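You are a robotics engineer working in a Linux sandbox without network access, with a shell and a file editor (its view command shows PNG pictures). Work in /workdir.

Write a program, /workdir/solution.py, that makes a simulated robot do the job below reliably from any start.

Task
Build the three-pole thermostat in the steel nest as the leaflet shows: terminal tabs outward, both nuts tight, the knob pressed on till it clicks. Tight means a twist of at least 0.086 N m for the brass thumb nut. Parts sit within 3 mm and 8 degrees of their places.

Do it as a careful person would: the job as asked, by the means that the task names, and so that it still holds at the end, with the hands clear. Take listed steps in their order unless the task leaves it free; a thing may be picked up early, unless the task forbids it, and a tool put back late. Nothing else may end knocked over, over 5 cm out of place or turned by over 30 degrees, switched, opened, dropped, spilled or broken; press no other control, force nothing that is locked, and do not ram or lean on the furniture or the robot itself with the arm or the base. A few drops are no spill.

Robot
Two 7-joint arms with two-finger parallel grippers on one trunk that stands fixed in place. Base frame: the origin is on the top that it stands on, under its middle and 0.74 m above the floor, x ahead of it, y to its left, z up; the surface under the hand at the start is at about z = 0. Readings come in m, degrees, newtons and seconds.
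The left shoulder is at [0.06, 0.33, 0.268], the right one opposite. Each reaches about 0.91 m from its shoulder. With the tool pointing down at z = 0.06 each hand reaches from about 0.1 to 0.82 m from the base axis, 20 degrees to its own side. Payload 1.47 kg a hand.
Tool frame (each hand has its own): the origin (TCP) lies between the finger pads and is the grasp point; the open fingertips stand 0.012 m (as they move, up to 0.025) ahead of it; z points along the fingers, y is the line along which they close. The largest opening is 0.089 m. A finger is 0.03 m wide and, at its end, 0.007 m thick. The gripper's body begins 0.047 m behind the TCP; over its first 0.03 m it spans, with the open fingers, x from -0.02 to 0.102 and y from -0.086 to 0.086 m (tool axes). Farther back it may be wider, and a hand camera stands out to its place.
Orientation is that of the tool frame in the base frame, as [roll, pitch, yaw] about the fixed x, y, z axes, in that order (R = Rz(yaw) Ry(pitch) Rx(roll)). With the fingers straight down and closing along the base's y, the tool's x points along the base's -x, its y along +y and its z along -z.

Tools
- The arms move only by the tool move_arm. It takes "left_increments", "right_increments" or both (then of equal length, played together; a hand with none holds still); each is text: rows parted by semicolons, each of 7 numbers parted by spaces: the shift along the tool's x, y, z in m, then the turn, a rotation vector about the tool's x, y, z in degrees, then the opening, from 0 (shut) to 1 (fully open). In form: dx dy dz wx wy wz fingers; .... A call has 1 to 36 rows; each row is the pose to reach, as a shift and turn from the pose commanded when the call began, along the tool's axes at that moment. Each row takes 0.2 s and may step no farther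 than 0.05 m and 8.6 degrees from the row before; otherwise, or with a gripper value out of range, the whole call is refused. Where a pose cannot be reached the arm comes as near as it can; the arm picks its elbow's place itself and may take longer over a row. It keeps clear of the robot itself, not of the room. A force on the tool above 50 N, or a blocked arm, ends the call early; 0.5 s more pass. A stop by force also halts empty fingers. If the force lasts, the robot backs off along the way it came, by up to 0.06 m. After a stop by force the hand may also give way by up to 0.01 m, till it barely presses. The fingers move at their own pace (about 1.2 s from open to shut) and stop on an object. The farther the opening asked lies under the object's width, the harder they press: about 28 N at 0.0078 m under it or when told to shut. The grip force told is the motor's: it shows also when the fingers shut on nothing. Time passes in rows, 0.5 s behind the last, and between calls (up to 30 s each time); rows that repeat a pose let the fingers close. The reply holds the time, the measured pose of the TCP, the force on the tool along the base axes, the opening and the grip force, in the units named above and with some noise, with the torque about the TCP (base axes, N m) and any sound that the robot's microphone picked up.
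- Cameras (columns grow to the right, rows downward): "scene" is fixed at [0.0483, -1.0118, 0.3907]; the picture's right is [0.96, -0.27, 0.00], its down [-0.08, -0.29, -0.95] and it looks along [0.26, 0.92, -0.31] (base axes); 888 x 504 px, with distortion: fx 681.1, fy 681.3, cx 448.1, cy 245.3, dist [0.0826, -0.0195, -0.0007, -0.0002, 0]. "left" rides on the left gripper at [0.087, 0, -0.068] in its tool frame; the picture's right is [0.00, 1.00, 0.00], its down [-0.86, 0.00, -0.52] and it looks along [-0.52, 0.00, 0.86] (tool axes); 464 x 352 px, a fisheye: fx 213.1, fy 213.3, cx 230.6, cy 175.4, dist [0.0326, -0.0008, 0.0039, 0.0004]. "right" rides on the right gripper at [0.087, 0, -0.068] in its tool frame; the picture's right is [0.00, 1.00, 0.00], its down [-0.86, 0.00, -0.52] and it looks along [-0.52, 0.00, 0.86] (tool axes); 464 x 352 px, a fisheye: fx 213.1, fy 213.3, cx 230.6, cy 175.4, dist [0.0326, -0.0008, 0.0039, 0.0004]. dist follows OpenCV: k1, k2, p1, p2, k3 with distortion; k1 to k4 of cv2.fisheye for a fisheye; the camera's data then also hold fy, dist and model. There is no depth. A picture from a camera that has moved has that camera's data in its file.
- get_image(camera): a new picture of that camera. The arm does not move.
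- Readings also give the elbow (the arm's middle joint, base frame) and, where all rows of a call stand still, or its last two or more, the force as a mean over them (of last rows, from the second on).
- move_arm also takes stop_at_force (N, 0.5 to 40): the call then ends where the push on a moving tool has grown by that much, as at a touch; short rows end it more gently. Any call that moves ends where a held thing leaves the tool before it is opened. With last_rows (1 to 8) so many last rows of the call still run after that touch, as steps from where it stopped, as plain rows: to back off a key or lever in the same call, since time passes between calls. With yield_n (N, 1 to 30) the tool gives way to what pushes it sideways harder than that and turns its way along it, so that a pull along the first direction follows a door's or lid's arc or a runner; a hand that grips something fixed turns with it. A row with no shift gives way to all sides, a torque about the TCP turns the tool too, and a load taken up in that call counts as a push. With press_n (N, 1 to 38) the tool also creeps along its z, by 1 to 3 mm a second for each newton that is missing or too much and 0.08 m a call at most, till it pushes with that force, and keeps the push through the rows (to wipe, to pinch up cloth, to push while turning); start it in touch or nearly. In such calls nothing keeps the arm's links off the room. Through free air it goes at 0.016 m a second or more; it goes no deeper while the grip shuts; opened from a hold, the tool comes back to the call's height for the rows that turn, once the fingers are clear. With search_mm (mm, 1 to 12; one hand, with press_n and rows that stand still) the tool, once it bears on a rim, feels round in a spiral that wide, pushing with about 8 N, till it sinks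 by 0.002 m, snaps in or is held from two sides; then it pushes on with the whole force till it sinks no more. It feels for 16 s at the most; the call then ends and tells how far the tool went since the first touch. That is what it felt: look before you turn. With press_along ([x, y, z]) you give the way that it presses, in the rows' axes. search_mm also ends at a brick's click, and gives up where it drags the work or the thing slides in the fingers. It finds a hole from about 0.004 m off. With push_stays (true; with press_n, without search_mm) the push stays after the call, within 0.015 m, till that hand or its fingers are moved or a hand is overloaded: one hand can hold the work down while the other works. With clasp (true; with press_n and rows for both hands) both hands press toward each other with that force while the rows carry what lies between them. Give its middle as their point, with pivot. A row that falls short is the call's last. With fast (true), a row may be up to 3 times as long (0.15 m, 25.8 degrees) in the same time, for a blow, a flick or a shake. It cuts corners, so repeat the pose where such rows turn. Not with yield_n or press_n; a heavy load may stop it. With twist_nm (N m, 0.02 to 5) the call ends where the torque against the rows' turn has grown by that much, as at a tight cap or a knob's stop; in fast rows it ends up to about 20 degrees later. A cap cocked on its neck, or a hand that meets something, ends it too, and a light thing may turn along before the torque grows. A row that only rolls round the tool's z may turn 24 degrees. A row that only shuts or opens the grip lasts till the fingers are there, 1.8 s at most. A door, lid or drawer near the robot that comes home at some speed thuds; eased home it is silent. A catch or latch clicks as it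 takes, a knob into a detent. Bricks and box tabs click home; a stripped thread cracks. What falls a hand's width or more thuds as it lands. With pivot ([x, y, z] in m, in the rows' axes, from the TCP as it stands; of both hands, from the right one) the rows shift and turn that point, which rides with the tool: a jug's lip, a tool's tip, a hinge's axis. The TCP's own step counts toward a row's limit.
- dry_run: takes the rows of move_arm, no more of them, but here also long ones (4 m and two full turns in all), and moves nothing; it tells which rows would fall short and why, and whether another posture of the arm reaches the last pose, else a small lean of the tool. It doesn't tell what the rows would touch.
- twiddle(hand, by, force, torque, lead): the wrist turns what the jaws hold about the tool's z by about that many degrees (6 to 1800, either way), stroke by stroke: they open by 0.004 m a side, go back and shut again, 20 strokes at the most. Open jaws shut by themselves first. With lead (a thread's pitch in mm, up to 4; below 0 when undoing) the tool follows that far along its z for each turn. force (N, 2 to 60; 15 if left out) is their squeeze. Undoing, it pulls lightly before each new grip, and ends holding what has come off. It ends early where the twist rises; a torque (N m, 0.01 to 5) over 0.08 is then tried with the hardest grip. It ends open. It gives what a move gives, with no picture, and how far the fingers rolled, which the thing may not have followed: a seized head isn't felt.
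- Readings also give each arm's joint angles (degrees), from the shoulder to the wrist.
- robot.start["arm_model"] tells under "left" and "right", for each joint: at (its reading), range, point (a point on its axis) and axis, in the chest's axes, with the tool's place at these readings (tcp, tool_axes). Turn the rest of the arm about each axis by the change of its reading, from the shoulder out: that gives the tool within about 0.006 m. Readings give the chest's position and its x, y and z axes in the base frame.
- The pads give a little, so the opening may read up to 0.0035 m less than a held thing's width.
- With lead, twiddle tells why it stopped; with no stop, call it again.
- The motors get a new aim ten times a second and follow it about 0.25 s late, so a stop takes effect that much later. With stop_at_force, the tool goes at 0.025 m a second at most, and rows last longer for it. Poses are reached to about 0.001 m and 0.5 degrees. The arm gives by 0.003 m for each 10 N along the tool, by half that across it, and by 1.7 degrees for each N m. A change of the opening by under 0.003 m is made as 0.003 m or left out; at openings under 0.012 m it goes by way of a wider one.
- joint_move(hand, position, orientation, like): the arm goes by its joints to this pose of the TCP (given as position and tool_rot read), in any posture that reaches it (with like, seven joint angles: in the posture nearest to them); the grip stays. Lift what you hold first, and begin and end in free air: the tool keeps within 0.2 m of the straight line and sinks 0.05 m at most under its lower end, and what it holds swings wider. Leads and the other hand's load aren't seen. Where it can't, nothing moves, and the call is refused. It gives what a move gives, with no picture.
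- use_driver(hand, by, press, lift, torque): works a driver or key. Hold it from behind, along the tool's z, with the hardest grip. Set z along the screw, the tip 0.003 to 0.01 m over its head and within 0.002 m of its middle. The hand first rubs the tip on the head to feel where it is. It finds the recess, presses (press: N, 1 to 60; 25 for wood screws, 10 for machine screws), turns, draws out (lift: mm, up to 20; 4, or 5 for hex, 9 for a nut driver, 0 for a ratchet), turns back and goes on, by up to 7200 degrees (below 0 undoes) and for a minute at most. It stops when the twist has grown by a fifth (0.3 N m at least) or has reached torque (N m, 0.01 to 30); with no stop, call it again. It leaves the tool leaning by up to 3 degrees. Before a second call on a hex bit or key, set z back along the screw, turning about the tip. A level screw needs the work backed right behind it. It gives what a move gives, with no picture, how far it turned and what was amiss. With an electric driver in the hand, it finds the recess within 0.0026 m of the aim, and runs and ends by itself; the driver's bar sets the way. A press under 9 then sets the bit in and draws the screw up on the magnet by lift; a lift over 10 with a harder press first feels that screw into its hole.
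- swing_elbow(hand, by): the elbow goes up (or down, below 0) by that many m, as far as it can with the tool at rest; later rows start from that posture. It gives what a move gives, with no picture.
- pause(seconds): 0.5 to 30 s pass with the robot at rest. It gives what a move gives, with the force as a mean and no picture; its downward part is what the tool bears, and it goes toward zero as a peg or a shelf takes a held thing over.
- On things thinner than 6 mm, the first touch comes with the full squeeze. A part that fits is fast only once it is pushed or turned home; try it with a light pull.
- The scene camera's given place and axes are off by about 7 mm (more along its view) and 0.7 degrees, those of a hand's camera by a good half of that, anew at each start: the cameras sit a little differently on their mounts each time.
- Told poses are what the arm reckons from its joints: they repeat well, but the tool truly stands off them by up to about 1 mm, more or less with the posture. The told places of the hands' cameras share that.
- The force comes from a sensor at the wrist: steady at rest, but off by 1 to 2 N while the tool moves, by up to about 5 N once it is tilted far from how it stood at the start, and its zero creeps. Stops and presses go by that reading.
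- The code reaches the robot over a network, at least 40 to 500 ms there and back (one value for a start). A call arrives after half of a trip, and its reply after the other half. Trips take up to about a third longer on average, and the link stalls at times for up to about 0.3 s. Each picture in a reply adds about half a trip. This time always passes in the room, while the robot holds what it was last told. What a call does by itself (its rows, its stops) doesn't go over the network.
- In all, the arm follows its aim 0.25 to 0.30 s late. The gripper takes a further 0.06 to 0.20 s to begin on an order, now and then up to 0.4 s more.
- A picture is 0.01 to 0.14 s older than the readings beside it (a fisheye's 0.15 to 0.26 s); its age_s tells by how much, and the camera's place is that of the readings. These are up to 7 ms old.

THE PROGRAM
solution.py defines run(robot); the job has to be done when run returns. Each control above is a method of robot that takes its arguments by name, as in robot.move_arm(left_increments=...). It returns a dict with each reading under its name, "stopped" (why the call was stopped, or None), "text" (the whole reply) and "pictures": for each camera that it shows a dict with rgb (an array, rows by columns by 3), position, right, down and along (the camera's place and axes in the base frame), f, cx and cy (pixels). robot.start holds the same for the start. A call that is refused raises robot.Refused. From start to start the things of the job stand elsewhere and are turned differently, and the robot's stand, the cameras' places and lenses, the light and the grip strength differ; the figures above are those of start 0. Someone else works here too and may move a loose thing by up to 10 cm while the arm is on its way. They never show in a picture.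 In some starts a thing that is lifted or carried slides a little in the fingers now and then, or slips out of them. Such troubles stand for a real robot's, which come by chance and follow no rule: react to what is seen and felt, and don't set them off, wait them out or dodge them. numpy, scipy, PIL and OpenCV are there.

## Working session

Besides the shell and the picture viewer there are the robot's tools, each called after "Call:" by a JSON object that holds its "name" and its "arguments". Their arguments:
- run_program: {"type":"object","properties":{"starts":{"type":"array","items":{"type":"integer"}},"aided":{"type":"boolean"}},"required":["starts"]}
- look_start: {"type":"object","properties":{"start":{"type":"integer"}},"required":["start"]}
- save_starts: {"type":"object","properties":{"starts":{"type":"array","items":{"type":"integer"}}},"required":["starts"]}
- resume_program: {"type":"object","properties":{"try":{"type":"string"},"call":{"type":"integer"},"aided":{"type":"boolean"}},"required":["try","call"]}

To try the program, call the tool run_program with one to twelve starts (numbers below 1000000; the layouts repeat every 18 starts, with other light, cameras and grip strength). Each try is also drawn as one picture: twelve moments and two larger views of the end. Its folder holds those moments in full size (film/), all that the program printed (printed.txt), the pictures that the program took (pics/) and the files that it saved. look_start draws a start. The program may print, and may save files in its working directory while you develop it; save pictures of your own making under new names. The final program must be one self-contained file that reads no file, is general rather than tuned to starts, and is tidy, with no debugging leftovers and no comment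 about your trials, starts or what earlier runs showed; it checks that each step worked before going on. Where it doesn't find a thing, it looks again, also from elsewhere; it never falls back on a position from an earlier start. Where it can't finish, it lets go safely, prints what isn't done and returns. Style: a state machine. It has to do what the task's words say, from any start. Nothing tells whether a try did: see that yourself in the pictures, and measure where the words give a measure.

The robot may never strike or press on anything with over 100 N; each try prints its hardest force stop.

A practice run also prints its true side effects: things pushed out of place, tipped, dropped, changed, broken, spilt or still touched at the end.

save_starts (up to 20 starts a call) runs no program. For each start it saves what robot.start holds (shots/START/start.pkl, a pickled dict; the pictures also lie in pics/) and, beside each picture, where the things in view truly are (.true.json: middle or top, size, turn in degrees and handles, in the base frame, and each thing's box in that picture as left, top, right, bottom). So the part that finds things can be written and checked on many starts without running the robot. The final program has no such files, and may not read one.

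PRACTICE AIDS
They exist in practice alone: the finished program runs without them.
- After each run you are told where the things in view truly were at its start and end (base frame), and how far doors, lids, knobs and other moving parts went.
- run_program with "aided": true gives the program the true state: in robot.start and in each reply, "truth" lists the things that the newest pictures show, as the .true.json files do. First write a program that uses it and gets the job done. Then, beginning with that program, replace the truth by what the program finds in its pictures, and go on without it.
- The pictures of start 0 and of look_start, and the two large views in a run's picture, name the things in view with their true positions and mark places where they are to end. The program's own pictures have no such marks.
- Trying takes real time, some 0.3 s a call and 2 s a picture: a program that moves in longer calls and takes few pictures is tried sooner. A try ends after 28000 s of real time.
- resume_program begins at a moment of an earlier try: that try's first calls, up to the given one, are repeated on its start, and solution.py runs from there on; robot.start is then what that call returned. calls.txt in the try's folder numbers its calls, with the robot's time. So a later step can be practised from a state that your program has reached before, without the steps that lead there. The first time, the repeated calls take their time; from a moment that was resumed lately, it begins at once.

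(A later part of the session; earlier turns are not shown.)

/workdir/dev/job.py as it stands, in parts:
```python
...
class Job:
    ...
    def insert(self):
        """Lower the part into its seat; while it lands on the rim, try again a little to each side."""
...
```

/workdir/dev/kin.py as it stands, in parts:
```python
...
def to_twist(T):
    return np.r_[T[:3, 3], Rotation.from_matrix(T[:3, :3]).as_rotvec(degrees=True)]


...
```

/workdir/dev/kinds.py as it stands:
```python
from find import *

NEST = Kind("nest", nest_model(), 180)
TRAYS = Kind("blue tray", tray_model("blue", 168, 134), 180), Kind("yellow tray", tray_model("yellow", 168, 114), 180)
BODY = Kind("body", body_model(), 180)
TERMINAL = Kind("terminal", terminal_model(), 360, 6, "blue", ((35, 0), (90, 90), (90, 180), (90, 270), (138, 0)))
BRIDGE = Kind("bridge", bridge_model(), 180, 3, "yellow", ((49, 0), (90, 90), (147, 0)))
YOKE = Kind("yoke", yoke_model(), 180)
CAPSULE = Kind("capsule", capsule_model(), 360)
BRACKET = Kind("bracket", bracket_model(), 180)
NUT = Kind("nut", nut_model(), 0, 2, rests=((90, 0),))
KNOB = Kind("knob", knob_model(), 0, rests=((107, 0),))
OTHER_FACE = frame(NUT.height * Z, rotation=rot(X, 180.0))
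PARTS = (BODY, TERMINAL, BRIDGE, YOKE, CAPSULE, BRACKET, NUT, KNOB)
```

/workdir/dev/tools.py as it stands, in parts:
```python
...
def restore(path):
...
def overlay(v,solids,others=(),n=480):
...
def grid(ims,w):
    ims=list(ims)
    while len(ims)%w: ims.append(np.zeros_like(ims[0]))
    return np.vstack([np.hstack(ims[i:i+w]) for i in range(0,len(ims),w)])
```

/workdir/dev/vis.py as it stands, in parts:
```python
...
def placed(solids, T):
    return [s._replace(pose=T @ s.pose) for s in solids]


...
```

```bash
cd /workdir/dev; cat vis.py
```

```text
from kin import *
import cv2
from collections import namedtuple

# Each material against the bench mat: log lightness, log red/green, log blue/green, then the spread of each.
TINTS = {
    "mat": (-0.05, 0.00, 0.00, 0.35, 0.05, 0.07), "blue": (0.05, -0.15, 0.88, 0.40, 0.15, 0.15),
    "yellow": (0.15, 0.48, -1.10, 0.30, 0.05, 0.35), "steel": (0.90, 0.21, 0.22, 0.30, 0.05, 0.07),
    "ceramic": (0.85, 0.28, 0.12, 0.25, 0.035, 0.04), "silver": (1.00, 0.26, 0.15, 0.30, 0.08, 0.11),
    "brass": (0.35, 0.41, -0.45, 0.45, 0.08, 0.28), "copper": (0.05, 0.68, -0.22, 0.45, 0.16, 0.20),
    "brown": (-0.25, 0.70, -0.25, 0.40, 0.12, 0.35), "black": (-0.80, 0.21, 0.18, 0.45, 0.08, 0.09),
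    "finger": (-0.80, 0.21, 0.18, 0.45, 0.08, 0.09), "hole": (-0.60, 0.28, 0.00, 0.60, 0.14, 0.30),
    "paper": (1.05, 0.26, 0.15, 0.30, 0.05, 0.07), "unknown": (0.0, 0.0, 0.0, 9.0, 9.0, 9.0),
}
MATERIALS = list(TINTS)
MAT, UNKNOWN = MATERIALS.index("mat"), MATERIALS.index("unknown")
TINT_MEAN, TINT_SPREAD = np.hsplit(np.array(list(TINTS.values()), np.float32), 2)
TO_TINT = np.array([[1 / 3, 1 / 3, 1 / 3], [1, -1, 0], [0, -1, 1]], np.float32)
PALETTE = np.exp(TINT_MEAN @ np.linalg.inv(TO_TINT).T) * (66, 78, 57)

Solid = namedtuple("Solid", "shape pose half material fillet")


def box(material, x, y, z, fillet=0.0):
    """A box from its three (low, high) ranges."""
    ranges = np.array([x, y, z], float)
    return Solid("box", frame(ranges.mean(1)), abs(ranges[:, 1] - ranges[:, 0]) / 2, MATERIALS.index(material), fillet)


def rod(material, diameter, start, end, fillet=0.0):
    start, end = np.array(start, float), np.array(end, float)
    turn = Rotation.align_vectors([unit(end - start)], [Z])[0].as_matrix()
    half = np.array([diameter, diameter, np.linalg.norm(end - start)]) / 2
    return Solid("rod", frame((start + end) / 2, rotation=turn), half, MATERIALS.index(material), fillet)


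def disc(material, diameter, z, x=0.0, y=0.0, fillet=0.0):
    half = np.array([diameter, diameter, z[1] - z[0]]) / 2
    return Solid("rod", frame((x, y, (z[0] + z[1]) / 2)), half, MATERIALS.index(material), fillet)


def ring(material, diameter, wire, centre):
    half = np.array([diameter + wire, diameter + wire, wire]) / 2
    return Solid("ring", frame(centre), half, MATERIALS.index(material), wire / 2)


def span(width, middle=0.0):
    return middle - width / 2, middle + width / 2


def placed(solids, T):
    return [s._replace(pose=T @ s.pose) for s in solids]


def surface(solids, spacing):
    """Points all over the solids."""
    clouds = [np.zeros((0, 3))]
    for solid in solids:
        h = solid.half
        ticks = [np.linspace(-1, 1, 2 + int(2 * size / spacing)) for size in h]
        grid = np.stack(np.meshgrid(*ticks), -1).reshape(-1, 3)
        if solid.shape == "ring":
            grid = grid[abs(grid[:, :2]).max(1) == 1]
        grid = grid[abs(grid).max(1) == 1]
        if solid.shape != "box":
            grid[:, :2] /= np.maximum(np.hypot(grid[:, 0], grid[:, 1]), 1)[:, None]
        clouds.append(apply(solid.pose, grid * h))
    return np.concatenate(clouds)


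def lowest(solids):
    drops = [abs(s.pose[2, :3]) * s.half for s in solids]
    return min(s.pose[2, 3] - z - (x + y if s.shape == "box" else np.hypot(x, y)) for s, (x, y, z) in zip(solids, drops))


def gaps(solids, points, most):
    """How far each point lies from the nearest of the solids (below zero inside), up to a most."""
    result = np.full(len(points), float(most))
    for solid in solids:
        R, h = solid.pose[:3, :3], solid.half
        offsets = points - solid.pose[:3, 3]
        near = np.flatnonzero(np.all(abs(offsets) < abs(R) @ h + most, axis=1))
        q = abs(offsets[near] @ R)
        q = q - h if solid.shape == "box" else np.stack([np.hypot(q[:, 0], q[:, 1]) - h[0], q[:, 2] - h[2]], -1)
        result[near] = np.minimum(result[near], np.linalg.norm(np.maximum(q, 0), axis=1) + np.minimum(q.max(1), 0))
    return result


def normals_of(solid, points):
    """The outward normals at points of the solid's surface."""
    q = apply(inv(solid.pose), points) / solid.half
    if solid.shape == "box":
        local = np.sign(q) * (abs(q) > 0.9999)
    else:
        local = np.where(abs(q[:, 2:]) > 0.9999, q * Z, q * (1, 1, 0))
    return unit(local) @ solid.pose[:3, :3].T


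def distance_to(solid, eye, rays):
    """How far each ray from the eye goes to the solid; infinite where it misses."""
    R, h = solid.pose[:3, :3], solid.half
    o, d = (eye - solid.pose[:3, 3]) @ R, rays @ R + 1e-12
    if solid.shape == "ring":
        far = -o[2] / d[:, 2]
        radial = unit((o + far[:, None] * d) * (1, 1, 0))
        normal = unit(np.cross(np.cross(Z, radial), d))
        miss = abs(dot(radial * (h[0] - h[2]) - o, normal))
        return np.where((miss < h[2]) & (far > 0), far - h[2], np.inf)
    a, b = (-h - o) / d, (h - o) / d
    near, far = np.minimum(a, b), np.maximum(a, b)
    if solid.shape == "rod":
        flat = dot(d[:, :2], d[:, :2])
        middle = -(d[:, :2] @ o[:2]) / flat
        square = middle ** 2 - (o[:2] @ o[:2] - h[0] ** 2) / flat
        root = np.where(square > 0, np.sqrt(abs(square)), -np.inf)
        near[:, 0], far[:, 0] = middle - root, middle + root
    near, far = near.max(1), far.min(1)
    return np.where((near < far) & (near > 0), near, np.inf)


def cast(solids, eye, rays):
    """Distance, material and solid number of what each ray meets first (the bench top if nothing else)."""
    depth = np.where(rays[:, 2] < -1e-3, (-3.0 - eye[2]) / np.minimum(rays[:, 2], -1e-3), 1e5)
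    material = np.where(depth < 1500, MAT, UNKNOWN)
    number = np.full(len(rays), -1)
    for i, solid in enumerate(solids):
        to_middle = solid.pose[:3, 3] - eye
        chosen = np.flatnonzero((rays @ to_middle) ** 2 > to_middle @ to_middle - solid.half @ solid.half)
        if len(chosen):
            d = distance_to(solid, eye, rays[chosen])
            nearer = d < depth[chosen]
            chosen = chosen[nearer]
            depth[chosen], material[chosen], number[chosen] = d[nearer], solid.material, i
    return depth, material, number


def silhouette(solid, eye, spacing):
    """Points of the solid's outline as seen from the eye, and their outward normals."""
    R = solid.pose[:3, :3]
    o, h = (eye - solid.pose[:3, 3]) @ R, np.maximum(solid.half - solid.fillet, 0)

    def along(half):
        n = max(1, int(round(2 * half / spacing)))
        return ((np.arange(n) + 0.5) / n * 2 - 1)[:, None] * half

    pieces = []
    if solid.shape == "box":
        for k in range(3):
            i, j, e = (k + 1) % 3, (k + 2) % 3, np.eye(3)
            for si in (1, -1):
                for sj in (1, -1):
                    if (si * o[i] > h[i]) != (sj * o[j] > h[j]) and h[k] > 0.3:
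                        points = si * h[i] * e[i] + sj * h[j] * e[j] + along(h[k]) * e[k]
                        pieces.append((points, e[k], si * e[i] + sj * e[j]))
    else:
        angles = along(np.pi * h[0])[:, 0] / h[0]
        radial = np.stack([np.cos(angles), np.sin(angles), 0 * angles], -1)
        for side in (1, -1):
            if solid.shape == "ring":
                tangents = np.cross(Z, radial)
                pieces.append((radial * h[0], tangents, side * np.cross(tangents, radial * h[0] - o)))
                continue
            rim = radial[(side * o[2] > h[2]) != (radial @ o > h[0])]
            pieces.append((rim * h[0] + side * h[2] * Z, np.cross(Z, rim), rim + side * Z))
            if np.hypot(o[0], o[1]) > 1.2 * h[0] and h[2] > 0.3:
                angle = np.arctan2(o[1], o[0]) + side * np.arccos(h[0] / np.hypot(o[0], o[1]))
                out = np.array([np.cos(angle), np.sin(angle), 0])
                pieces.append((out * h[0] + along(h[2]) * Z, Z, out))
    points, normals = [np.zeros((0, 3))], [np.zeros((0, 3))]
    for p, tangent, outward in pieces:
        n = unit(np.cross(tangent, p - o))
        n *= np.sign(dot(n, outward))[:, None]
        points.append(p + solid.fillet * n)
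        normals.append(n)
    return apply(solid.pose, np.concatenate(points)), np.concatenate(normals) @ R.T


class View:
    """A picture of a hand's fisheye camera, with the camera's pose and the hand's own solids."""

    def __init__(self, picture, tool, mount, hand):
        self.rgb = np.asarray(picture["rgb"], np.float32)
        self.focal = np.array([picture["f"], picture["fy"]], float)
        self.centre = np.array([picture["cx"], picture["cy"]], float)
        self.dist = np.array(picture["dist"], float)
        self.tool, self.pose, self.hand = tool, tool @ mount, placed(hand, tool)

    @property
    def eye(self):
        return self.pose[:3, 3]

    def bent(self, angle):
        t, d = angle ** 2, self.dist
        return angle * (1 + t * (d[0] + t * (d[1] + t * (d[2] + t * d[3]))))

    def project(self, points):
        """Pixels of the points, and which of them lie in the picture."""
        q = (points - self.eye) @ self.pose[:3, :3]
        radius = np.hypot(q[..., 0], q[..., 1]) + 1e-9
        angle = np.arctan2(radius, q[..., 2])
        scale = self.bent(np.minimum(angle, 1.5)) / radius
        u, v = (q[..., k] * scale * self.focal[k] + self.centre[k] for k in (0, 1))
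        height, width = self.rgb.shape[:2]
        return np.stack([u, v], -1), (u > 1) & (u < width - 2) & (v > 1) & (v < height - 2) & (angle < 1.05)

    def rays(self, stride):
        """The direction of every so many pixels."""
        v, u = np.mgrid[:self.rgb.shape[0]:stride, :self.rgb.shape[1]:stride]
        plane = (np.stack([u, v], -1) + (stride - 1) / 2 - self.centre) / self.focal
        angles = np.linspace(0, 1.5, 60)
        angle = np.interp(np.linalg.norm(plane, axis=-1), self.bent(angles), angles)[..., None]
        return np.concatenate([unit(plane) * np.sin(angle), np.cos(angle)], -1) @ self.pose[:3, :3].T

    def sample(self, points):
        """Colours at a two-dimensional array of points."""
        return cv2.remap(self.rgb, self.project(points)[0].astype(np.float32), None, cv2.INTER_LINEAR)


Edges = namedtuple("Edges", "point normal pixel step solid")


def visible_edges(view, solids, others=(), spacing=2.0):
    """Outline points of the solids that the view shows between two unlike materials."""
    eye, scene = view.eye, list(solids) + list(others) + view.hand
    pixel = np.linalg.norm(solids[0].pose[:3, 3] - eye) / view.focal[0]
    pieces = [silhouette(s, eye, spacing * pixel) for s in solids]
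    point, normal = (np.concatenate([p[k] for p in pieces]) for k in (0, 1))
    number = np.concatenate([np.full(len(p[0]), i) for i, p in enumerate(pieces)])
    own = np.array([s.material for s in solids])[number]
    slack = np.array([0.42 * s.fillet * (s.shape != "ring") for s in solids])[number]
    size = np.linalg.norm(point - eye, axis=1) / view.focal[0]
    offsets = np.stack([-1.5 * size, -0.4 * size, 0.4 * size + slack, 2.0 * size + slack])
    probes = point + offsets[..., None] * normal
    depth, material, _ = (a.reshape(4, -1) for a in cast(scene, eye, unit(probes - eye).reshape(-1, 3)))
    reach = size * view.focal[0]
    keep = (material[0] == own) & (material[1] == own) & (material[2] == material[3]) & (material[2] != own)
    keep &= (depth[2] > reach - 2.5 - 3 * size) & (depth[1] < reach + 6) & (material[2] != UNKNOWN) & (own != UNKNOWN)
    keep &= view.project(probes[3])[1] & view.project(probes[0])[1]
    step = PALETTE[material[2]] - PALETTE[own]
    keep &= np.linalg.norm(step, axis=1) > 20
    return Edges(point[keep], normal[keep], size[keep], step[keep], number[keep])


def measure(view, edges, reach):
    """For each edge point: how many pixels outward the picture has that edge, and how clearly."""
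    if not len(edges.point):
        return np.zeros(0), np.zeros(0)
    offsets = np.arange(-reach - 3, reach + 3.1, 0.5)
    line = edges.point[:, None] + offsets[:, None] * (edges.normal * edges.pixel[:, None])[:, None]
    sideways = (np.cross(edges.normal, unit(edges.point - view.eye)) * edges.pixel[:, None])[:, None]
    profile = sum(view.sample(line + k * sideways) for k in (-1, 0, 1)) / 3
    x = np.arange(-4, 5) * 0.5
    kernel = x * np.exp(-x ** 2 / (2 * 0.7 ** 2))
    kernel = (kernel / (kernel @ x))[None].astype(np.float32)
    slope = cv2.filter2D(profile, -1, kernel)[:, 5:-5]
    sharp = np.linalg.norm(cv2.filter2D((profile / 255) ** 1.6, -1, kernel)[:, 5:-5], axis=-1)
    offsets, level = offsets[5:-5], profile[:, 5:-5].mean(-1)
    strength = np.linalg.norm(slope, axis=-1)
    agreement = dot(unit(stretch_hue(slope)), unit(stretch_hue(edges.step))[:, None])
    clarity = strength / (8 + 0.08 * level) * np.clip(0.6 + 0.8 * agreement, 0, 1)
    score = np.sqrt(clarity) * np.exp(-0.5 * (offsets / (0.8 * reach)) ** 2)
    peak = (strength[:, 1:-1] >= strength[:, :-2]) & (strength[:, 1:-1] > strength[:, 2:])
    rows, best = np.arange(len(score)), 1 + np.argmax(score[:, 1:-1] * peak, axis=1)
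    weight = np.clip(clarity[rows, best] - 0.2, 0, 1) * peak[rows, best - 1]
    near = np.clip(best[:, None] + np.arange(-1, 2), 1, len(offsets) - 2)
    best = near[rows, np.argmax(sharp[rows[:, None], near], axis=1)]
    left, middle, right = (sharp[rows, best + k] for k in (-1, 0, 1))
    shift = np.clip(0.5 * (left - right) / np.minimum(left - 2 * middle + right, -1e-9), -1, 1)
    return offsets[best] + 0.5 * shift, weight


def stretch_hue(colours):
    return 3 * colours - 2 * colours.mean(-1, keepdims=True)


Fit = namedtuple("Fit", "pose quality count")


def leverage(edges, about):
    """How many pixels each edge point moves for a twist (mm, degrees) in the frame 'about'."""
    normal, arm = edges.normal @ about[:3, :3], apply(inv(about), edges.point)
    return np.hstack([normal, np.radians(np.cross(arm, normal))]) / edges.pixel[:, None]


def robust_step(lever, offset, weight, slack, so_far, scale):
    """The step that best explains the offsets, held toward the start by the slack of each unknown."""
    stiffness, step = 1 / np.square(slack), np.zeros(len(slack))
    for _ in range(8):
        w = weight / (1 + ((offset - lever @ step) / scale) ** 2) / 0.5
        step = np.linalg.solve(lever.T @ (lever * w[:, None]) + np.diag(stiffness),
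                               lever.T @ (w * offset) - stiffness * so_far)
    return step


def fit(views, solids, pose, slack, others=(), about=None, reaches=(9, 6, 4, 3, 2, 2)):
    """Move a model, by a twist in the frame 'about', till its outline lies on the pictures' edges."""
    about = frame(pose[:3, 3]) if about is None else about
    local, twist = inv(about) @ pose, np.zeros(6)
    for reach in reaches:
        moved = about @ from_twist(twist)
        edges = [visible_edges(view, placed(solids, moved @ local), others) for view in views]
        offset, weight = np.hstack([measure(view, e, reach) for view, e in zip(views, edges)])
        lever = np.vstack([leverage(e, moved) for e in edges])
        step = robust_step(lever, offset, weight, slack, twist, 0.25 * reach)
        twist += step
    matched = (weight > 0.1) & (abs(offset - lever @ step) < 1.0)
    return Fit(about @ from_twist(twist) @ local, matched.sum() / max(len(matched), 1), matched.sum())
```

```bash
cd /workdir/dev; cat > /tmp/c114.py <<'E'
import sys; sys.path.insert(0,'/workdir/dev')
from tools import *
R='/workdir/runs/029_start114/'
v1=restore(R+'001_calibrate.pkl'); v4=restore(R+'004_calibrate.pkl'); v5=restore(R+'005_calibrate.pkl')
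n1=v1.assembly[0].pose; n4=v4.assembly[0].pose
print(to_twist(n1),to_twist(n4))
ims=[overlay(v1,placed(NEST.solids,n1)),overlay(v1,placed(NEST.solids,n4)),overlay(v4,placed(NEST.solids,n4))]
cv2.imwrite('/tmp/a.png',grid(ims,3))
E
python /tmp/c114.py
```

```text
[ 377.18 -160.82   -0.     -0.     -0.    -89.89] [ 381.81 -167.62   -0.     -0.     -0.    -89.86]
```

View /tmp/a.png

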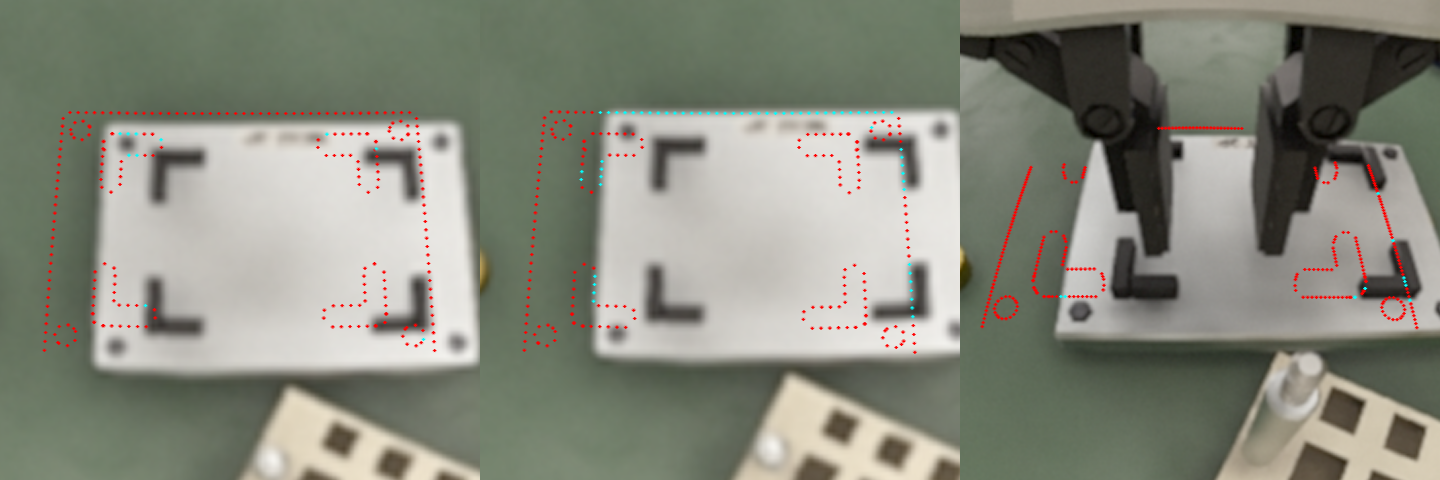

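```bash
cd /workdir/dev; cat find.py
```

```text
from parts import *
from dataclasses import dataclass
from functools import cached_property
from scipy import ndimage

FLOOR = -1
SURE, AWAY_FROM_HOME = 0.62, 0.85


class Probes:
    """Groups of points, each with the material that a picture should show there and a weight."""

    def __init__(self, groups):
        points, materials, weights = zip(*groups)
        self.groups, self.points = groups, np.concatenate(points)
        self.sizes = np.array([len(p) for p in points])
        self.starts = np.cumsum(self.sizes) - self.sizes
        self.material = np.repeat(materials, self.sizes)
        self.weights = np.array(weights) / sum(weights)

    def fewer(self, stride):
        return Probes([(points[::stride], material, weight) for points, material, weight in self.groups])

    def score(self, likeness, seen):
        """From 0 to 1, how well all groups are borne out; what is out of sight counts as doubtful."""
        share = np.add.reduceat(np.where(seen, likeness, 0.35), self.starts, axis=-1) / self.sizes
        return np.exp(np.log(0.06 + 0.94 * share) @ self.weights)


def square_grid(centre, size, cell):
    """A level grid that reaches so many cells to each side of the centre."""
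    ticks = np.arange(-size, size + 1) * cell
    return centre + np.stack([*np.meshgrid(ticks, ticks), np.zeros((len(ticks),) * 2)], -1)


def thinned(points, count):
    return points[np.random.default_rng(0).permutation(len(points))[:count]]


def probes_from_above(solids):
    """Probes on the faces that the solids turn upward, the largest first, and on the floor all round them."""
    radius = np.linalg.norm(surface(solids, 5)[:, :2], axis=1).max() + 10
    ticks, cell = np.linspace(-radius, radius, 120, retstep=True)
    grid = np.stack([*np.meshgrid(ticks, ticks), np.full((120, 120), 10.0)], -1)
    eye = np.array([0, 0, 4000.0])
    rays = unit(grid - eye).reshape(-1, 3)
    depth, _, number = cast(solids, eye, rays)
    points, number = (eye + depth[:, None] * rays).reshape(grid.shape), number.reshape(120, 120)
    faces = []
    for i, solid in enumerate(solids):
        inset = ndimage.distance_transform_edt(number == i) * cell
        area = np.sum(number == i) * cell ** 2
        if solid.material != UNKNOWN and area > 35:
            face = points[inset > min(2.0, 0.45 * inset.max())]
            faces.append((thinned(face, int(np.clip(0.8 * area ** 0.5, 4, 30))), solid.material, area ** 0.4))
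    away, (rows, columns) = ndimage.distance_transform_edt(number < 0, return_indices=True)
    points[..., 2] = points[rows, columns, 2]
    halo = points[(away * cell > 4.5) & (away * cell < 8.5)]
    sectors = np.array_split(halo[np.argsort(np.arctan2(halo[:, 1], halo[:, 0]))], 6)
    weight = sum(face[2] for face in faces) / 7
    return Probes(sorted(faces, key=lambda face: -face[2]) + [(thinned(s, 8), FLOOR, weight) for s in sectors])


class Kind:
    """One sort of thing. It looks the same when turned by 'period' degrees (0: by any angle)."""

    def __init__(self, name, solids, period, count=1, home="mat", rests=()):
        self.name, self.solids, self.period, self.count = name, solids, period, count
        self.rests = [rot(X, tilt) @ rot(Z, turn) for tilt, turn in ((0, 0), *rests, (180, 0))]
        self.home = MATERIALS.index(home)
        self.cloud = surface(solids, 4.0)
        self.radius = np.linalg.norm(self.cloud[:, :2], axis=1).max()
        self.height = self.cloud[:, 2].max()
        self.middle = Z * self.height / 2
        self.reach = np.linalg.norm(self.cloud - self.middle, axis=1).max()

    def resting(self, place, rotation):
        """The pose with this rotation in which it touches the floor, with its middle over the place."""
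        offset = rotation @ self.middle * (1, 1, 0) + Z * np.min(self.cloud @ rotation[2])
        return frame(place - offset, rotation=rotation)

    def settled(self, rotations):
        """The tilt at which the thing comes to rest when it is let go in each of the rotations."""
        centre = np.average([s.pose[:3, 3] for s in self.solids], axis=0, weights=[np.prod(s.half) for s in self.solids])
        levers, ups = self.cloud - centre, np.array(rotations)[:, 2, :3]
        for _ in range(80):
            foot = levers[np.argmin(ups @ levers.T, axis=1)]
            ups = unit(ups + 0.04 * unit(foot - dot(foot, ups)[:, None] * ups))
        return np.degrees(np.arccos(ups[:, 2]))

    @cached_property
    def probes(self):
        return probes_from_above(self.solids)


@dataclass(eq=False)
class Thing:
    """A thing at its place; 'score' tells how surely it was seen there and 'pixel' how finely.
    A fallen thing does not stand upright on the mat or in a tray."""
    kind: Kind
    pose: np.ndarray
    score: float = 1.0
    pixel: float = 9.0
    fallen: bool = False

    @property
    def place(self):
        return self.pose[:3, 3]

    @property
    def middle(self):
        return apply(self.pose, self.kind.middle)

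    @property
    def solids(self):
        return placed(self.kind.solids, self.pose)

    @property
    def cloud(self):
        return apply(self.pose, self.kind.cloud)


def solids_of(things):
    return [solid for thing in things for solid in thing.solids]


def floor_under(places, trays):
    """The height and material of what bears a thing at each place."""
    height, material = np.zeros(places.shape[:-1]), np.full(places.shape[:-1], MAT)
    for tray in trays:
        bottom = tray.kind.solids[0]
        inside = np.all(abs(apply(inv(tray.pose), places)[..., :2]) < bottom.half[:2], axis=-1)
        height[inside], material[inside] = TRAY_FLOOR, bottom.material
    return height, material


class Scan:
    """A view told apart into materials, less the pixels that known solids cover."""

    def __init__(self, view, known):
        self.view, self.rays = view, view.rays(2)
        self.free = np.ones(view.rgb.shape[:2], bool)
        self.cover(view.hand + known)
        colours = view.rgb[::2, ::2][(self.rays[..., 2] < -0.6) & self.free[::2, ::2]]
        green = colours[colours[:, 1] > 1.08 * colours[:, [0, 2]].max(1)]
        mat = np.median(green, axis=0) if len(green) > 200 else PALETTE[MAT] - 6
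        tint = np.log((cv2.GaussianBlur(view.rgb, (0, 0), 0.6) + 6) / (mat + 6)).astype(np.float32) @ TO_TINT.T
        misfit = np.stack([np.sum(((tint - m) / s) ** 2, -1) for m, s in zip(TINT_MEAN, TINT_SPREAD)])
        misfit[UNKNOWN] = 14
        likeness = np.exp(-0.25 * (misfit - misfit.min(0)))
        self.likeness = np.array([(layer + cv2.dilate(layer, np.ones((3, 3)))) / 2 for layer in likeness])

    def cover(self, solids):
        hit = cast(solids, self.view.eye, self.rays.reshape(-1, 3))[2].reshape(self.rays.shape[:2]) >= 0
        self.free &= cv2.resize(hit.astype(np.uint8), self.free.shape[::-1], interpolation=cv2.INTER_NEAREST) == 0

    def read(self, points, material):
        """How much the points look like their materials, and which of them are seen at all."""
        pixels, inside = self.view.project(points)
        u, v = (np.where(inside, pixels[..., k] + 0.5, 0).astype(int) for k in (0, 1))
        return self.likeness[material, v, u], inside & self.free[v, u]

    def shows(self, points, reach):
        """Which of the points lie in plain view, steeply below the camera and within the reach."""
        offsets = points - self.view.eye
        distance = np.linalg.norm(offsets, axis=-1)
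        return self.read(points, MAT)[1] & (distance < reach) & (offsets[..., 2] < -0.55 * distance)

    def scores(self, probes, places, yaw, floors):
        """How well the probes are borne out at each of the places."""
        points, halo = places[:, None] + probes.points @ rot(Z, yaw).T, probes.material == FLOOR
        likeness, seen = self.read(points, np.where(halo, floors[:, None], probes.material))
        points[..., 2] = places[:, 2:]
        low, low_seen = self.read(points[:, halo], floors[:, None])
        likeness[:, halo] = np.maximum(likeness[:, halo] * seen[:, halo], low * low_seen)
        seen[:, halo] &= low_seen
        return probes.score(likeness, seen)

    def colour(self, thing, trays):
        """How well the colours bear out a thing; one away from where its kind is kept counts less."""
        floors = floor_under(thing.place[None], trays)[1]
        score = self.scores(thing.kind.probes, thing.place[None], yaw_of(thing.pose), floors)[0]
        return score * (1 if floors[0] == thing.kind.home else AWAY_FROM_HOME)

    def candidates(self, kind, trays, reach):
        """Poses where the colours suit the kind, the likeliest first."""
        (face, material, _), eye = kind.probes.groups[0], self.view.eye
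        step = np.clip(kind.radius / 10, 1.8, 6)
        grid = square_grid(eye, int(min(reach, 1.5 * eye[2]) / step), step)
        grid[..., 2], floors = floor_under(grid, trays)
        likeness, seen = self.read(grid + Z * face[0, 2], material)
        size = 2 * int(np.linalg.norm(face[:, :2], axis=1).min() / step) + 1
        chosen = cv2.dilate((seen & (likeness > 0.5)).astype(np.uint8), np.ones((size, size))) > 0
        chosen[chosen] = self.shows(grid[chosen] + Z * face[0, 2], reach)
        places, floors = grid[chosen], floors[chosen]
        yaws = np.arange(0, max(kind.period, 1), 10 if kind.radius > 30 else 15, dtype=float)
        for probes, stride, most in ((kind.probes.fewer(3), 2, 120 * kind.count), (kind.probes, 1, None)):
            if not len(places):
                return []
            scores = np.array([self.scores(probes, places, yaw, floors) for yaw in yaws[::stride]])
            order = np.argsort(-scores.max(0))[:most]
            places, floors, scores = places[order], floors[order], scores[:, order]
        best, found = scores.max(0) * np.where(floors == kind.home, 1, AWAY_FROM_HOME), []
        while best.max() > 0.45 and len(found) < kind.count + 3:
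            i = np.argmax(best)
            found.append(frame(places[i], yaws[np.argmax(scores[:, i])]))
            best[np.linalg.norm(places - places[i], axis=1) < 0.8 * kind.radius + 6] = 0
        return found

    def bare(self, points, supports):
        """How much the points look like the mat or the support behind them, and which of them are seen at all."""
        behind = cast(solids_of(supports), self.view.eye, unit(points - self.view.eye).reshape(-1, 3))[1]
        return self.read(points, behind.reshape(points.shape[:-1]))

    def patches(self, kind, supports, reach):
        """Places that show something of the kind's size and material, however it may lie."""
        eye, bulk = self.view.eye, kind.solids[0]
        grid = square_grid(eye * (1, 1, 0) + 8 * Z, int(min(reach / 1.5, eye[2])), 1.5)
        shown = self.shows(grid, reach) & (self.bare(grid, supports)[0] < 0.4)
        labels, count = ndimage.label(ndimage.binary_opening(shown, np.ones((4, 4))))
        blobs = [grid[labels == i] for i in range(1, count + 1)]
        face = np.prod(np.sort(2 * bulk.half)[1:]) / 1.5 ** 2
        rays = unit(np.reshape([blob.mean(0) - eye for blob in blobs if 0.3 < len(blob) / face < 5
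                                and self.read(blob, bulk.material)[0].mean() > 0.35], (-1, 3)))
        return eye + rays * (cast(solids_of(supports), eye, rays)[0] + 8 / rays[:, 2])[:, None] - 6 * Z

    def overlaps(self, kind, poses, centre, cell, play, supports):
        """How much of the picture each pose explains, for each shift of up to 'play' cells along y and x."""
        eye, size = self.view.eye, int(1.5 * kind.reach / cell)
        grid, rays, result = square_grid(centre, size + play, cell), unit(square_grid(centre, size, cell) - eye), []
        floor, seen = self.bare(grid, supports)
        gains = {s.material: (self.read(grid, s.material)[0] - floor) * seen for s in kind.solids}
        for pose in poses:
            solids = placed(kind.solids, pose)
            depth, material, number = (a.reshape(rays.shape[:2]) for a in cast(solids, eye, rays.reshape(-1, 3)))
            upward = np.zeros(number.shape, bool)
            for i, solid in enumerate(solids):
                upward[number == i] = normals_of(solid, eye + (depth[..., None] * rays)[number == i])[:, 2] > 0.5
            layers = [(gain, upward & (material == key)) for key, gain in gains.items()]
            layers.append(((0.6 - 0.9 * floor) * seen, (number >= 0) & ~upward))
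            result.append(sum(cv2.matchTemplate(gain.astype(np.float32), mask.astype(np.float32), cv2.TM_CCORR)
                              for gain, mask in layers))
        return np.array(result) * cell ** 2

    def examine(self, kind, pose, trays):
        """The thing of this kind that best fits the picture near the pose, scored by its colours and outline."""
        pixel = np.linalg.norm(pose[:3, 3] - self.view.eye) / self.view.focal[0]
        wide = np.clip(kind.radius / 8 / pixel, 3, 10)
        if kind.radius < 30:
            pose = matched([self], kind, [pose @ frame(yaw=yaw) for yaw in range(0, kind.period or 1, 10)], 8, trays)[0]
        found = fit([self.view], kind.solids, pose, (3, 3, 0.01, 0.01, 0.01, 6 if kind.period else 0.01),
                    solids_of(trays), reaches=(round(wide), round(0.6 * wide + 1), 3, 2))
        thing = Thing(kind, found.pose, pixel=pixel)
        thing.score = self.colour(thing, trays) ** 0.65 * found.quality ** 0.35
        thing.info = round(self.colour(thing, trays), 2), round(found.quality, 2), int(found.count)  #dev
        return thing

    def things(self, kinds, trays, reach, guesses=()):
        """The things of these kinds that the view shows; the surest claims its pixels first."""
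        found, accepted = [self.examine(thing.kind, thing.pose, trays) for thing in guesses], []
        for kind in kinds:
            found += [self.examine(kind, pose, trays) for pose in self.candidates(kind, trays, reach)]
        self.rejected = found  #dev
        colours = [self.colour(thing, trays) for thing in found]
        for thing, colour in sorted(zip(found, colours), key=lambda pair: -pair[0].score * pair[0].kind.radius ** 0.08):
            if thing.score > SURE and self.colour(thing, trays) > 0.8 * colour:
                accepted.append(thing)
                self.cover(thing.solids[1:] if thing.kind.name.endswith("tray") else thing.solids)
        return accepted


def matched(scans, kind, poses, reach, supports, rises=(0,)):
    """The poses, each shifted as suits it best; the one that explains most of the pictures comes first."""
    centre, view = apply(poses[0], kind.middle), scans[0].view
    cell = max(0.6 * np.linalg.norm(centre - view.eye) / view.focal[0], kind.radius / 30)
    play, totals = int(reach / cell) + 1, 0
    for scan in scans:
        overlaps, ray = scan.overlaps(kind, poses, centre, cell, play, supports), centre - scan.view.eye
        steps = np.round(np.outer(rises, ray[1::-1]) / ray[2] / cell).astype(int)
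        totals = totals + np.stack([np.roll(overlaps, step, axis=(1, 2)) for step in steps], 1)
    options = []
    for pose, total in zip(poses, totals):
        level, row, column = np.unravel_index(np.argmax(total), total.shape)
        options.append((total.max(), frame(((column - play) * cell, (row - play) * cell, rises[level])) @ pose))
    return [pose for _, pose in sorted(options, key=lambda option: -option[0])]


def find_anyhow(scans, kinds, spot, supports, others):
    """The thing near the spot that best fits all the scans, in whatever way it lies."""
    views, options = [scan.view for scan in scans], []

    def best_after(kind, seeds):
        for seed in seeds:
            about = frame(apply(seed, kind.middle))
            found = fit(views, kind.solids, seed, (2, 2, 2, 8, 8, 8), others, about, (5, 4, 3, 3, 2, 2))
            area = sum(scan.overlaps(kind, [found.pose], about[:3, 3], kind.reach / 30, 0, supports).item() for scan in scans)
            options.append((Thing(kind, found.pose, found.quality), max(area, 1), found.count + 1))
        things, areas, counts = zip(*options)
        merits = [thing.score / 2 - 0.06 * (tilt_of(thing.pose) > 120) for thing in things]
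        return things[np.argmax(np.divide(areas, max(areas)) + np.divide(counts, 2 * max(counts)) + merits)]

    for kind in kinds:
        for rest in kind.rests:
            yaws = range(0, 360 if abs(rest[2, 2]) < 0.99 else kind.period or 1, 15)
            poses = [kind.resting(spot, rot(Z, yaw) @ rest) for yaw in yaws]
            best = best_after(kind, matched(scans, kind, poses, 12 + kind.radius / 2, supports, (-8, -4, 0, 4, 9))[:2])
    turns = [rot(X, flip) @ rot(Z, turn) for flip in (0, 180) for turn in range(0, best.kind.period or 1, 90)]
    middle = best.kind.middle
    return best_after(best.kind, [best.pose @ frame(middle - turn @ middle, rotation=turn) for turn in turns])
```

```bash
cd /workdir/dev; sed -n 92,124p ../runs/029_start129/log.txt | cut -c1-190; echo ...; sed -n 200,226p ../runs/029_start129/log.txt | cut -c1-190; cat parts.py | sed -n 75,125p
```

```text
  67  161.0 blue(597,41,170|0.85) yell(561,-152,31|0.77) brid(523,-174,25|0.95) brid(599,-130,35|0.96) brid(561,-152,30|0.93) term(556,61,176|0.93) term(591,8,168|0.91) term(548,16,180|0.91)
  67  161.0 == approach terminal 1
  67  161.0 plan right term(556,61,176|0.93) (10, 10, 0.0, -7.0) 24 cost 58.20 0 [419.15 -49.5   20.01  -0.01   0.     0.06] leans -0.00 0.00
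  67  161.0 route right [400. -31. 124.] [563.  60.  76.] [38. 42.  0. 83. -0. 56. 42.]
  69  166.1       q [  5.  53.  48.  80. -41.  65.  64.]
  69  166.1 posture off by [-32.  12.  48.  -3. -41.  10.  22.] (0.6616236684842289, 0.26160565098441546)
  70  166.1       picture 014_approach wall 225 cpu 28
  70  166.1 shown term(556,64,171|0.91) (0.95, 0.85, 55)
  70  166.1 == grasp terminal 1
  73  172.8       ~ move_arm {'stop_at_force': 9} z 38.9 F [0.2, -0.1, -0.2] w 24.1 []
  74  174.7 width 10.10 tool off [-0.32 -0.33 -0.09  0.    0.1   0.02]
  74  174.7 == carry terminal 1
  74  174.7 route right [563.  63.  87.] [412. -50. 135.] [  30.    4.    9.  129.   -1.   47. -141.]
  76  181.9       q [-30.  51.  83. 112. -54.  70. -56.]
  77  183.0       ~ move_arm {} z 134.2 F [0.2, -0.1, -0.5] w 10.1 ['the right forearm leant on something, up to 19 N', 'stopped in row 3 (right hand): the arm was blocked (forearm on someth
  77  183.0 TROUBLE stopped in row 3 (right hand): the arm was blocked (forearm on something outside); the commanded pose is now the measured one
  77  183.0 == recover terminal 1
  78  184.3       ~ move_arm {} z 134.0 F [0.3, -0.3, -0.4] w 10.1 ['the right forearm leant on something, up to 5 N']
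  79  185.6       ~ move_arm {} z 134.0 F [0.5, -0.3, -0.4] w 10.1 ['the right forearm leant on something, up to 5 N']
  79  185.6 == carry terminal 1
  79  185.6 route right [453. -16. 135.] [412. -50. 135.] [  30.    4.    9.  129.   -1.   47. -141.]
  80  186.8       ~ move_arm {} z 137.7 F [0.3, -0.3, -0.4] w 10.1 ['the right forearm leant on something, up to 47 N', 'stopped in row 3 (right hand): the arm was blocked (forearm on someth
  80  186.8 TROUBLE stopped in row 3 (right hand): the arm was blocked (forearm on something outside); the commanded pose is now the measured one
  80  186.8 == recover terminal 1
  81  188.1       ~ move_arm {} z 137.6 F [0.3, 0.0, -0.3] w 10.1 ['the right forearm leant on something, up to 7 N']
  82  189.4       ~ move_arm {} z 137.7 F [0.2, 0.2, -0.3] w 10.1 ['the right forearm leant on something, up to 7 N']
  82  189.4 == put_aside terminal 1
  82  189.4 == carry terminal 1
  82  189.4 route right [448. -14. 170.] [241.  90.  87.] [ 68.  10.  -1. 130.   0.  40.  75.]
  83  191.4       ~ move_arm {} z 169.8 F [0.3, 0.1, -0.4] w 10.1 ['the right forearm leant on something, up to 7 N']
  84  196.5       q [  3.  23.  64. 128. -29.  45.  89.]
  85  197.8 posture off by [-63.  12.  64.  -1. -28.   4.  20.] (1.3154425489596475, 0.3563144495818427)
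  86  199.1 == set_down terminal 1
...
 135  292.9 route right [413. -12. 124.] [584.  11.  76.] [33. 39. -1. 87.  0. 54. 42.]
 137  297.8       q [  2.  49.  44.  84. -36.  62.  62.]
 137  297.8 posture off by [-32.  10.  44.  -2. -37.   8.  20.] (0.765593930576624, 0.22403230367734953)
 138  297.8       picture 021_approach wall 350 cpu 38
 138  297.8 shown term(591,11,168|0.95) (0.96, 0.92, 61)
 138  297.8 == grasp terminal 3
 141  304.7       ~ move_arm {'stop_at_force': 9} z 38.3 F [0.1, -0.8, 0.0] w 24.1 []
 142  306.6 width 10.10 tool off [-0.29 -0.45 -0.79  0.    0.1  -0.15]
 142  306.6 == carry terminal 3
 142  306.6 route right [584.  12.  88.] [388. -49. 136.] [ -23.    0.   63.  133.   -0.   47. -139.]
 144  313.2       q [-31.  47.  81. 109. -42.  63. -30.]
 144  313.2       ~ move_arm {} z 160.1 F [0.9, -1.0, -0.2] w 10.1 ['the right forearm leant on something, up to 54 N', 'stopped in row 19 (right hand): the arm was blocked (forearm on somet
 144  313.2 TROUBLE stopped in row 19 (right hand): the arm was blocked (forearm on something outside); the commanded pose is now the measured one
 144  313.2 == recover terminal 3
 146  315.8 == carry terminal 3
 146  315.8 route right [477.   3. 160.] [388. -49. 136.] [ -23.    0.   63.  133.   -0.   47. -139.]
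 147  317.9       ~ move_arm {} z 149.8 F [0.2, -0.6, -0.2] w 10.1 ['the right forearm leant on something, up to 21 N', 'stopped in row 7 (right hand): the arm was blocked (forearm on someth
 147  317.9 TROUBLE stopped in row 7 (right hand): the arm was blocked (forearm on something outside); the commanded pose is now the measured one
 147  317.9 == recover terminal 3
 148  319.1       ~ move_arm {} z 149.8 F [0.2, -0.6, -0.2] w 10.1 ['the right forearm leant on something, up to 14 N']
 149  320.4       ~ move_arm {} z 149.8 F [0.3, -0.6, -0.1] w 10.1 ['the right forearm leant on something, up to 14 N']
 149  320.4 == put_aside terminal 3
 149  320.4 == carry terminal 3
 149  320.4 route right [426.   3. 170.] [227.  92.  88.] [ 69.   9.  -0. 131.   0.  40.  80.]
 150  322.2       ~ move_arm {} z 169.2 F [0.3, -0.8, -0.2] w 10.1 ['the right forearm leant on something, up to 13 N']
 151  327.3       q [  9.  19.  60. 130. -24.  43.  98.]
 152  328.4 posture off by [-59.   9.  60.  -1. -24.   3.  17.] (0.955222134210799, 0.14948611394787706)
    """How far the fingertips stand ahead of the TCP."""
    return np.sqrt(55 ** 2 - (opening / 2 - 9) ** 2) - 30.04


def finger_model(opening):
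    end, solids = fingertip(opening) - 2.0, []
    for s in SIDES:
        y = opening / 2
        solids += [box("finger", span(28.2), (s * y, s * (y + 3)), (end - 37, end + 0.76), 0.2),
                   box("finger", span(33), (s * (y + 1.54), s * (y + 7.14)), (end - 38, end), 0.5),
                   box("finger", span(17.6), (s * (y + 4), s * (y + 14)), (end - 40, end - 9.6), 0.5)]
    return solids


def knuckle_model(opening):
    inner, end = opening / 2 - (5 if opening > 60 else 0), fingertip(opening) - 33
    return [box("unknown", (-40, 38), span(150), (-150, -47)),
            *(box("unknown", span(34), (s * inner, s * (opening / 2 + 45)), (-60, end)) for s in SIDES)]


def hand_volume(opening):
    """The room that the gripper and its camera take up, in the tool's frame."""
    end, y, reach = fingertip(opening) - 1, opening / 2, max(opening / 2 + 42, 58)
    layers = ((16.5, 7.2, 0), (8.8, 14, 8.6), (12, 24, 22), (17.5, reach - y, 33))
    fingers = [box("finger", span(2 * x), (s * y, s * (y + thick)), (-48, end - back))
               for x, thick, back in layers for s in SIDES]
    return fingers + [box("finger", span(40), span(2 * reach), (-77, -47)), box("finger", (20, 104), span(36), (-125, -47)),
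                      box("finger", span(80), span(124), (-150, -77)), disc("finger", 96, (-250, -150))]


def mast_model():
    """The camera mast between the arms."""
    return [disc("unknown", 96, (0, 50)), box("unknown", (-110, 58), span(64), (60, 115)),
            rod("unknown", 46, (0, 0, 100), (-130, 0, 800))]


def column_model(x, y, z):
    """The column under a shoulder."""
    return [disc("unknown", 130, (0, 12), x, y), disc("unknown", 108, (12, 170), x, y),
            disc("unknown", 160, (170, z + 60), x, y)]


def leaflet_model():
    """The leaning leaflet and its foot; the origin is the middle of its lower edge."""
    sheet = placed([box("paper", span(420), (0, 300), (-4, 0))], frame(rotation=rot(X, 55.0)))
    return sheet + [box("unknown", span(420), (3, 190), (0, 4)), box("unknown", span(200), (150, 175), (0, 230))]


def board_model():
    """The board behind the leaflet, in the nest's frame."""
    return [box("unknown", span(1400), (430, 445), (0, 440))]
```

```bash
cd /workdir/dev; cat kin.py | sed -n 60,140p; grep -n "joint_move\|swing" ../old/v017/*.py ../sol018.py | head; grep -h "posture off" ../runs/02[89]_*/log.txt | wc -l; grep -h " route " ../runs/02[89]_*/log.txt | wc -l; grep -h "leant" ../runs/02[0-9]_*/log.txt -l | head -20; cat xshort.py
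```

```text
def raised(T, height):
    return frame((0, 0, height)) @ T


def drawn_back(tool, distance):
    """The tool's pose moved upward in the plane of its pads."""
    return frame(distance * unit(Z - tool[2, 1] * tool[:3, 1])) @ tool


def pointing_down(position, yaw, lean=0.0):
    """Tool pose with the camera on the side 'yaw'; a lean swings the fingertips to that side."""
    return frame(position, rotation=rot(Z, yaw) @ rot(X, 180.0) @ rot(Y, lean))


class Chain:
    """Forward and inverse kinematics of one arm."""

    def __init__(self, model, chest):
        self.limits = np.array(model["range"], float)
        self.axes = np.array(model["axis"], float)
        self.points = np.array(model["point"], float) * 1000 + chest
        self.tool = frame(np.array(model["tcp"]) * 1000 + chest, rotation=np.array(model["tool_axes"]).T)
        links = self.links(-np.array(model["at"], float))
        self.axes = np.round([T[:3, :3] @ a for T, a in zip(links, self.axes)])
        self.points = np.array([apply(T, p) for T, p in zip(links, self.points)])
        self.tool = links[6] @ self.tool
        self.tool[:3, :3] = np.round(self.tool[:3, :3])
        self.shoulder = self.points[0]

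    def links(self, q):
        """The motion of each link for joint angles q (one set or many)."""
        q = np.asarray(q, float)
        T, result = np.eye(4), []
        for j in range(7):
            step = np.zeros(q.shape[:-1] + (4, 4))
            step[..., :3, :3] = rot(self.axes[j], q[..., j])
            step[..., :3, 3] = self.points[j] - step[..., :3, :3] @ self.points[j]
            step[..., 3, 3] = 1
            T = T @ step
            result.append(T)
        return result

    def forward(self, q):
        return self.links(q)[6] @ self.tool

    def postures(self, T, rolls):
        """All joint sets that reach T with the last joint at one of the given angles."""
        a, S, E, W, F = self.axes, self.shoulder, self.points[3], self.points[4], self.points[6]
        G = T @ inv(self.tool)
        back = rot(a[6], -rolls)
        R6 = G[:3, :3] @ back
        reach = apply(G, F + back @ (W - F)) - S
        u, v = S - E, W - E
        cos_bend = (u @ u + v @ v - dot(reach, reach)) / (2 * np.linalg.norm(u) * np.linalg.norm(v))
        bend = np.degrees(np.arccos(np.clip(cos_bend, -1, 1)))
        folded = angle_about(a[3], u, v)
        q4 = np.sign(angle_about(a[3], u, rot(a[3], 90.0) @ v)) * bend - folded
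        q4 = wrap(q4 - 90) + 90
        R4 = rot(a[3], q4)
        e1 = unit(R4 @ v - u)
        e3 = np.cross(e1, a[3])
        forearm, pitch_axis, g1 = R4 @ a[4], R6 @ a[5], unit(reach)
        across = pitch_axis - dot(pitch_axis, g1)[:, None] * g1
        cos_swivel = -dot(forearm, e1) * dot(g1, pitch_axis) / (dot(forearm, e3) * np.linalg.norm(across, axis=1) + 1e-9)
        valid = (abs(cos_bend) < 1) & (abs(cos_swivel) < 1)
        sin_swivel = np.sqrt(np.clip(1 - cos_swivel ** 2, 0, 1))
        found = []
        for side in (1, -1):
            g3 = cos_swivel[:, None] * unit(across) + side * sin_swivel[:, None] * np.cross(g1, unit(across))
            Rs = np.stack([g1, np.cross(g3, g1), g3], -1) @ np.stack([e1, np.cross(e3, e1), e3], -2)
            M = np.swapaxes(Rs @ R4, 1, 2) @ R6
            q5 = angle_about(a[4], a[5], M @ a[5])
            q6 = -angle_about(a[5], a[4], a[4] @ M)
            for flip in (1, -1):
                q1 = np.degrees(np.arctan2(flip * Rs[:, 1, 2], flip * Rs[:, 0, 2])) * a[0, 2]
                q2 = flip * np.degrees(np.arccos(np.clip(Rs[:, 2, 2], -1, 1))) * a[1, 1]
                q3 = np.degrees(np.arctan2(flip * Rs[:, 2, 1], -flip * Rs[:, 2, 0])) * a[2, 2]
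                found.append(np.stack([q1, q2, q3, q4, q5, q6, rolls], -1)[valid])
        q = np.concatenate(found)
        return q[np.all((q > self.limits[:, 0] + 3) & (q < self.limits[:, 1] - 3), axis=1)]
../old/v017/arm.py:129:    def swing(self, target, posture):
../old/v017/arm.py:131:        stopped = self.use("joint_move", position=(target[:3, 3] / 1000).tolist(), orientation=angles.tolist(),
../old/v017/base2.py:24:            s.last=s.r.joint_move(hand=s.h,position=list(T[:3,3]/1000),orientation=list(Rotation.from_matrix(T[:3,:3]).as_euler('xyz',degrees=True)),like=[float(x) for x in like])
../old/v017/exp1.py:7:    r=a.swing(T,best(a,T))
../old/v017/exp3.py:12:        q0=a.reading('joint angles'); t0=link.latest['time']; q=best(a,T); r=a.swing(T,q); q1=a.reading('joint angles')
../old/v017/exph.py:7:    r=a.swing(T,best(a,T))
../old/v017/fake.py:26:    def joint_move(s,hand,position,orientation,like):
../old/v017/fake.py:27:        s.set(hand,s.ch[hand].forward(np.array(like)),np.array(like)); s.swings+=1; return s.r
../old/v017/fake.py:50:        t=time.time(); r=Fake(n); r.swings=0; r.width=0; j=Test(r); j.n=n; j.notes=[]; DEV['job']=j; DEV['file']=sys.stdout if verbose else None
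../old/v017/fake.py:51:        j.run(j.orient); print(n,'t%.0f cpu%.0f sw%d'%(r.t,time.time()-t,r.swings),*j.notes,flush=True)
274
1166
../runs/026_start0/log.txt
../runs/026_start2/log.txt
../runs/029_start129/log.txt
from job import *
def run(robot):
    DEV["file"] = open("log.txt", "w")
    job = Job(robot); DEV["job"] = job
    job.todo = [s for s in STEPS if s.name in ("switch body", "bridge 1", "yoke", "bracket", "nut 1", "knob")]
    job.run(job.orient)grep: ../sol018.py: No such file or directory
```

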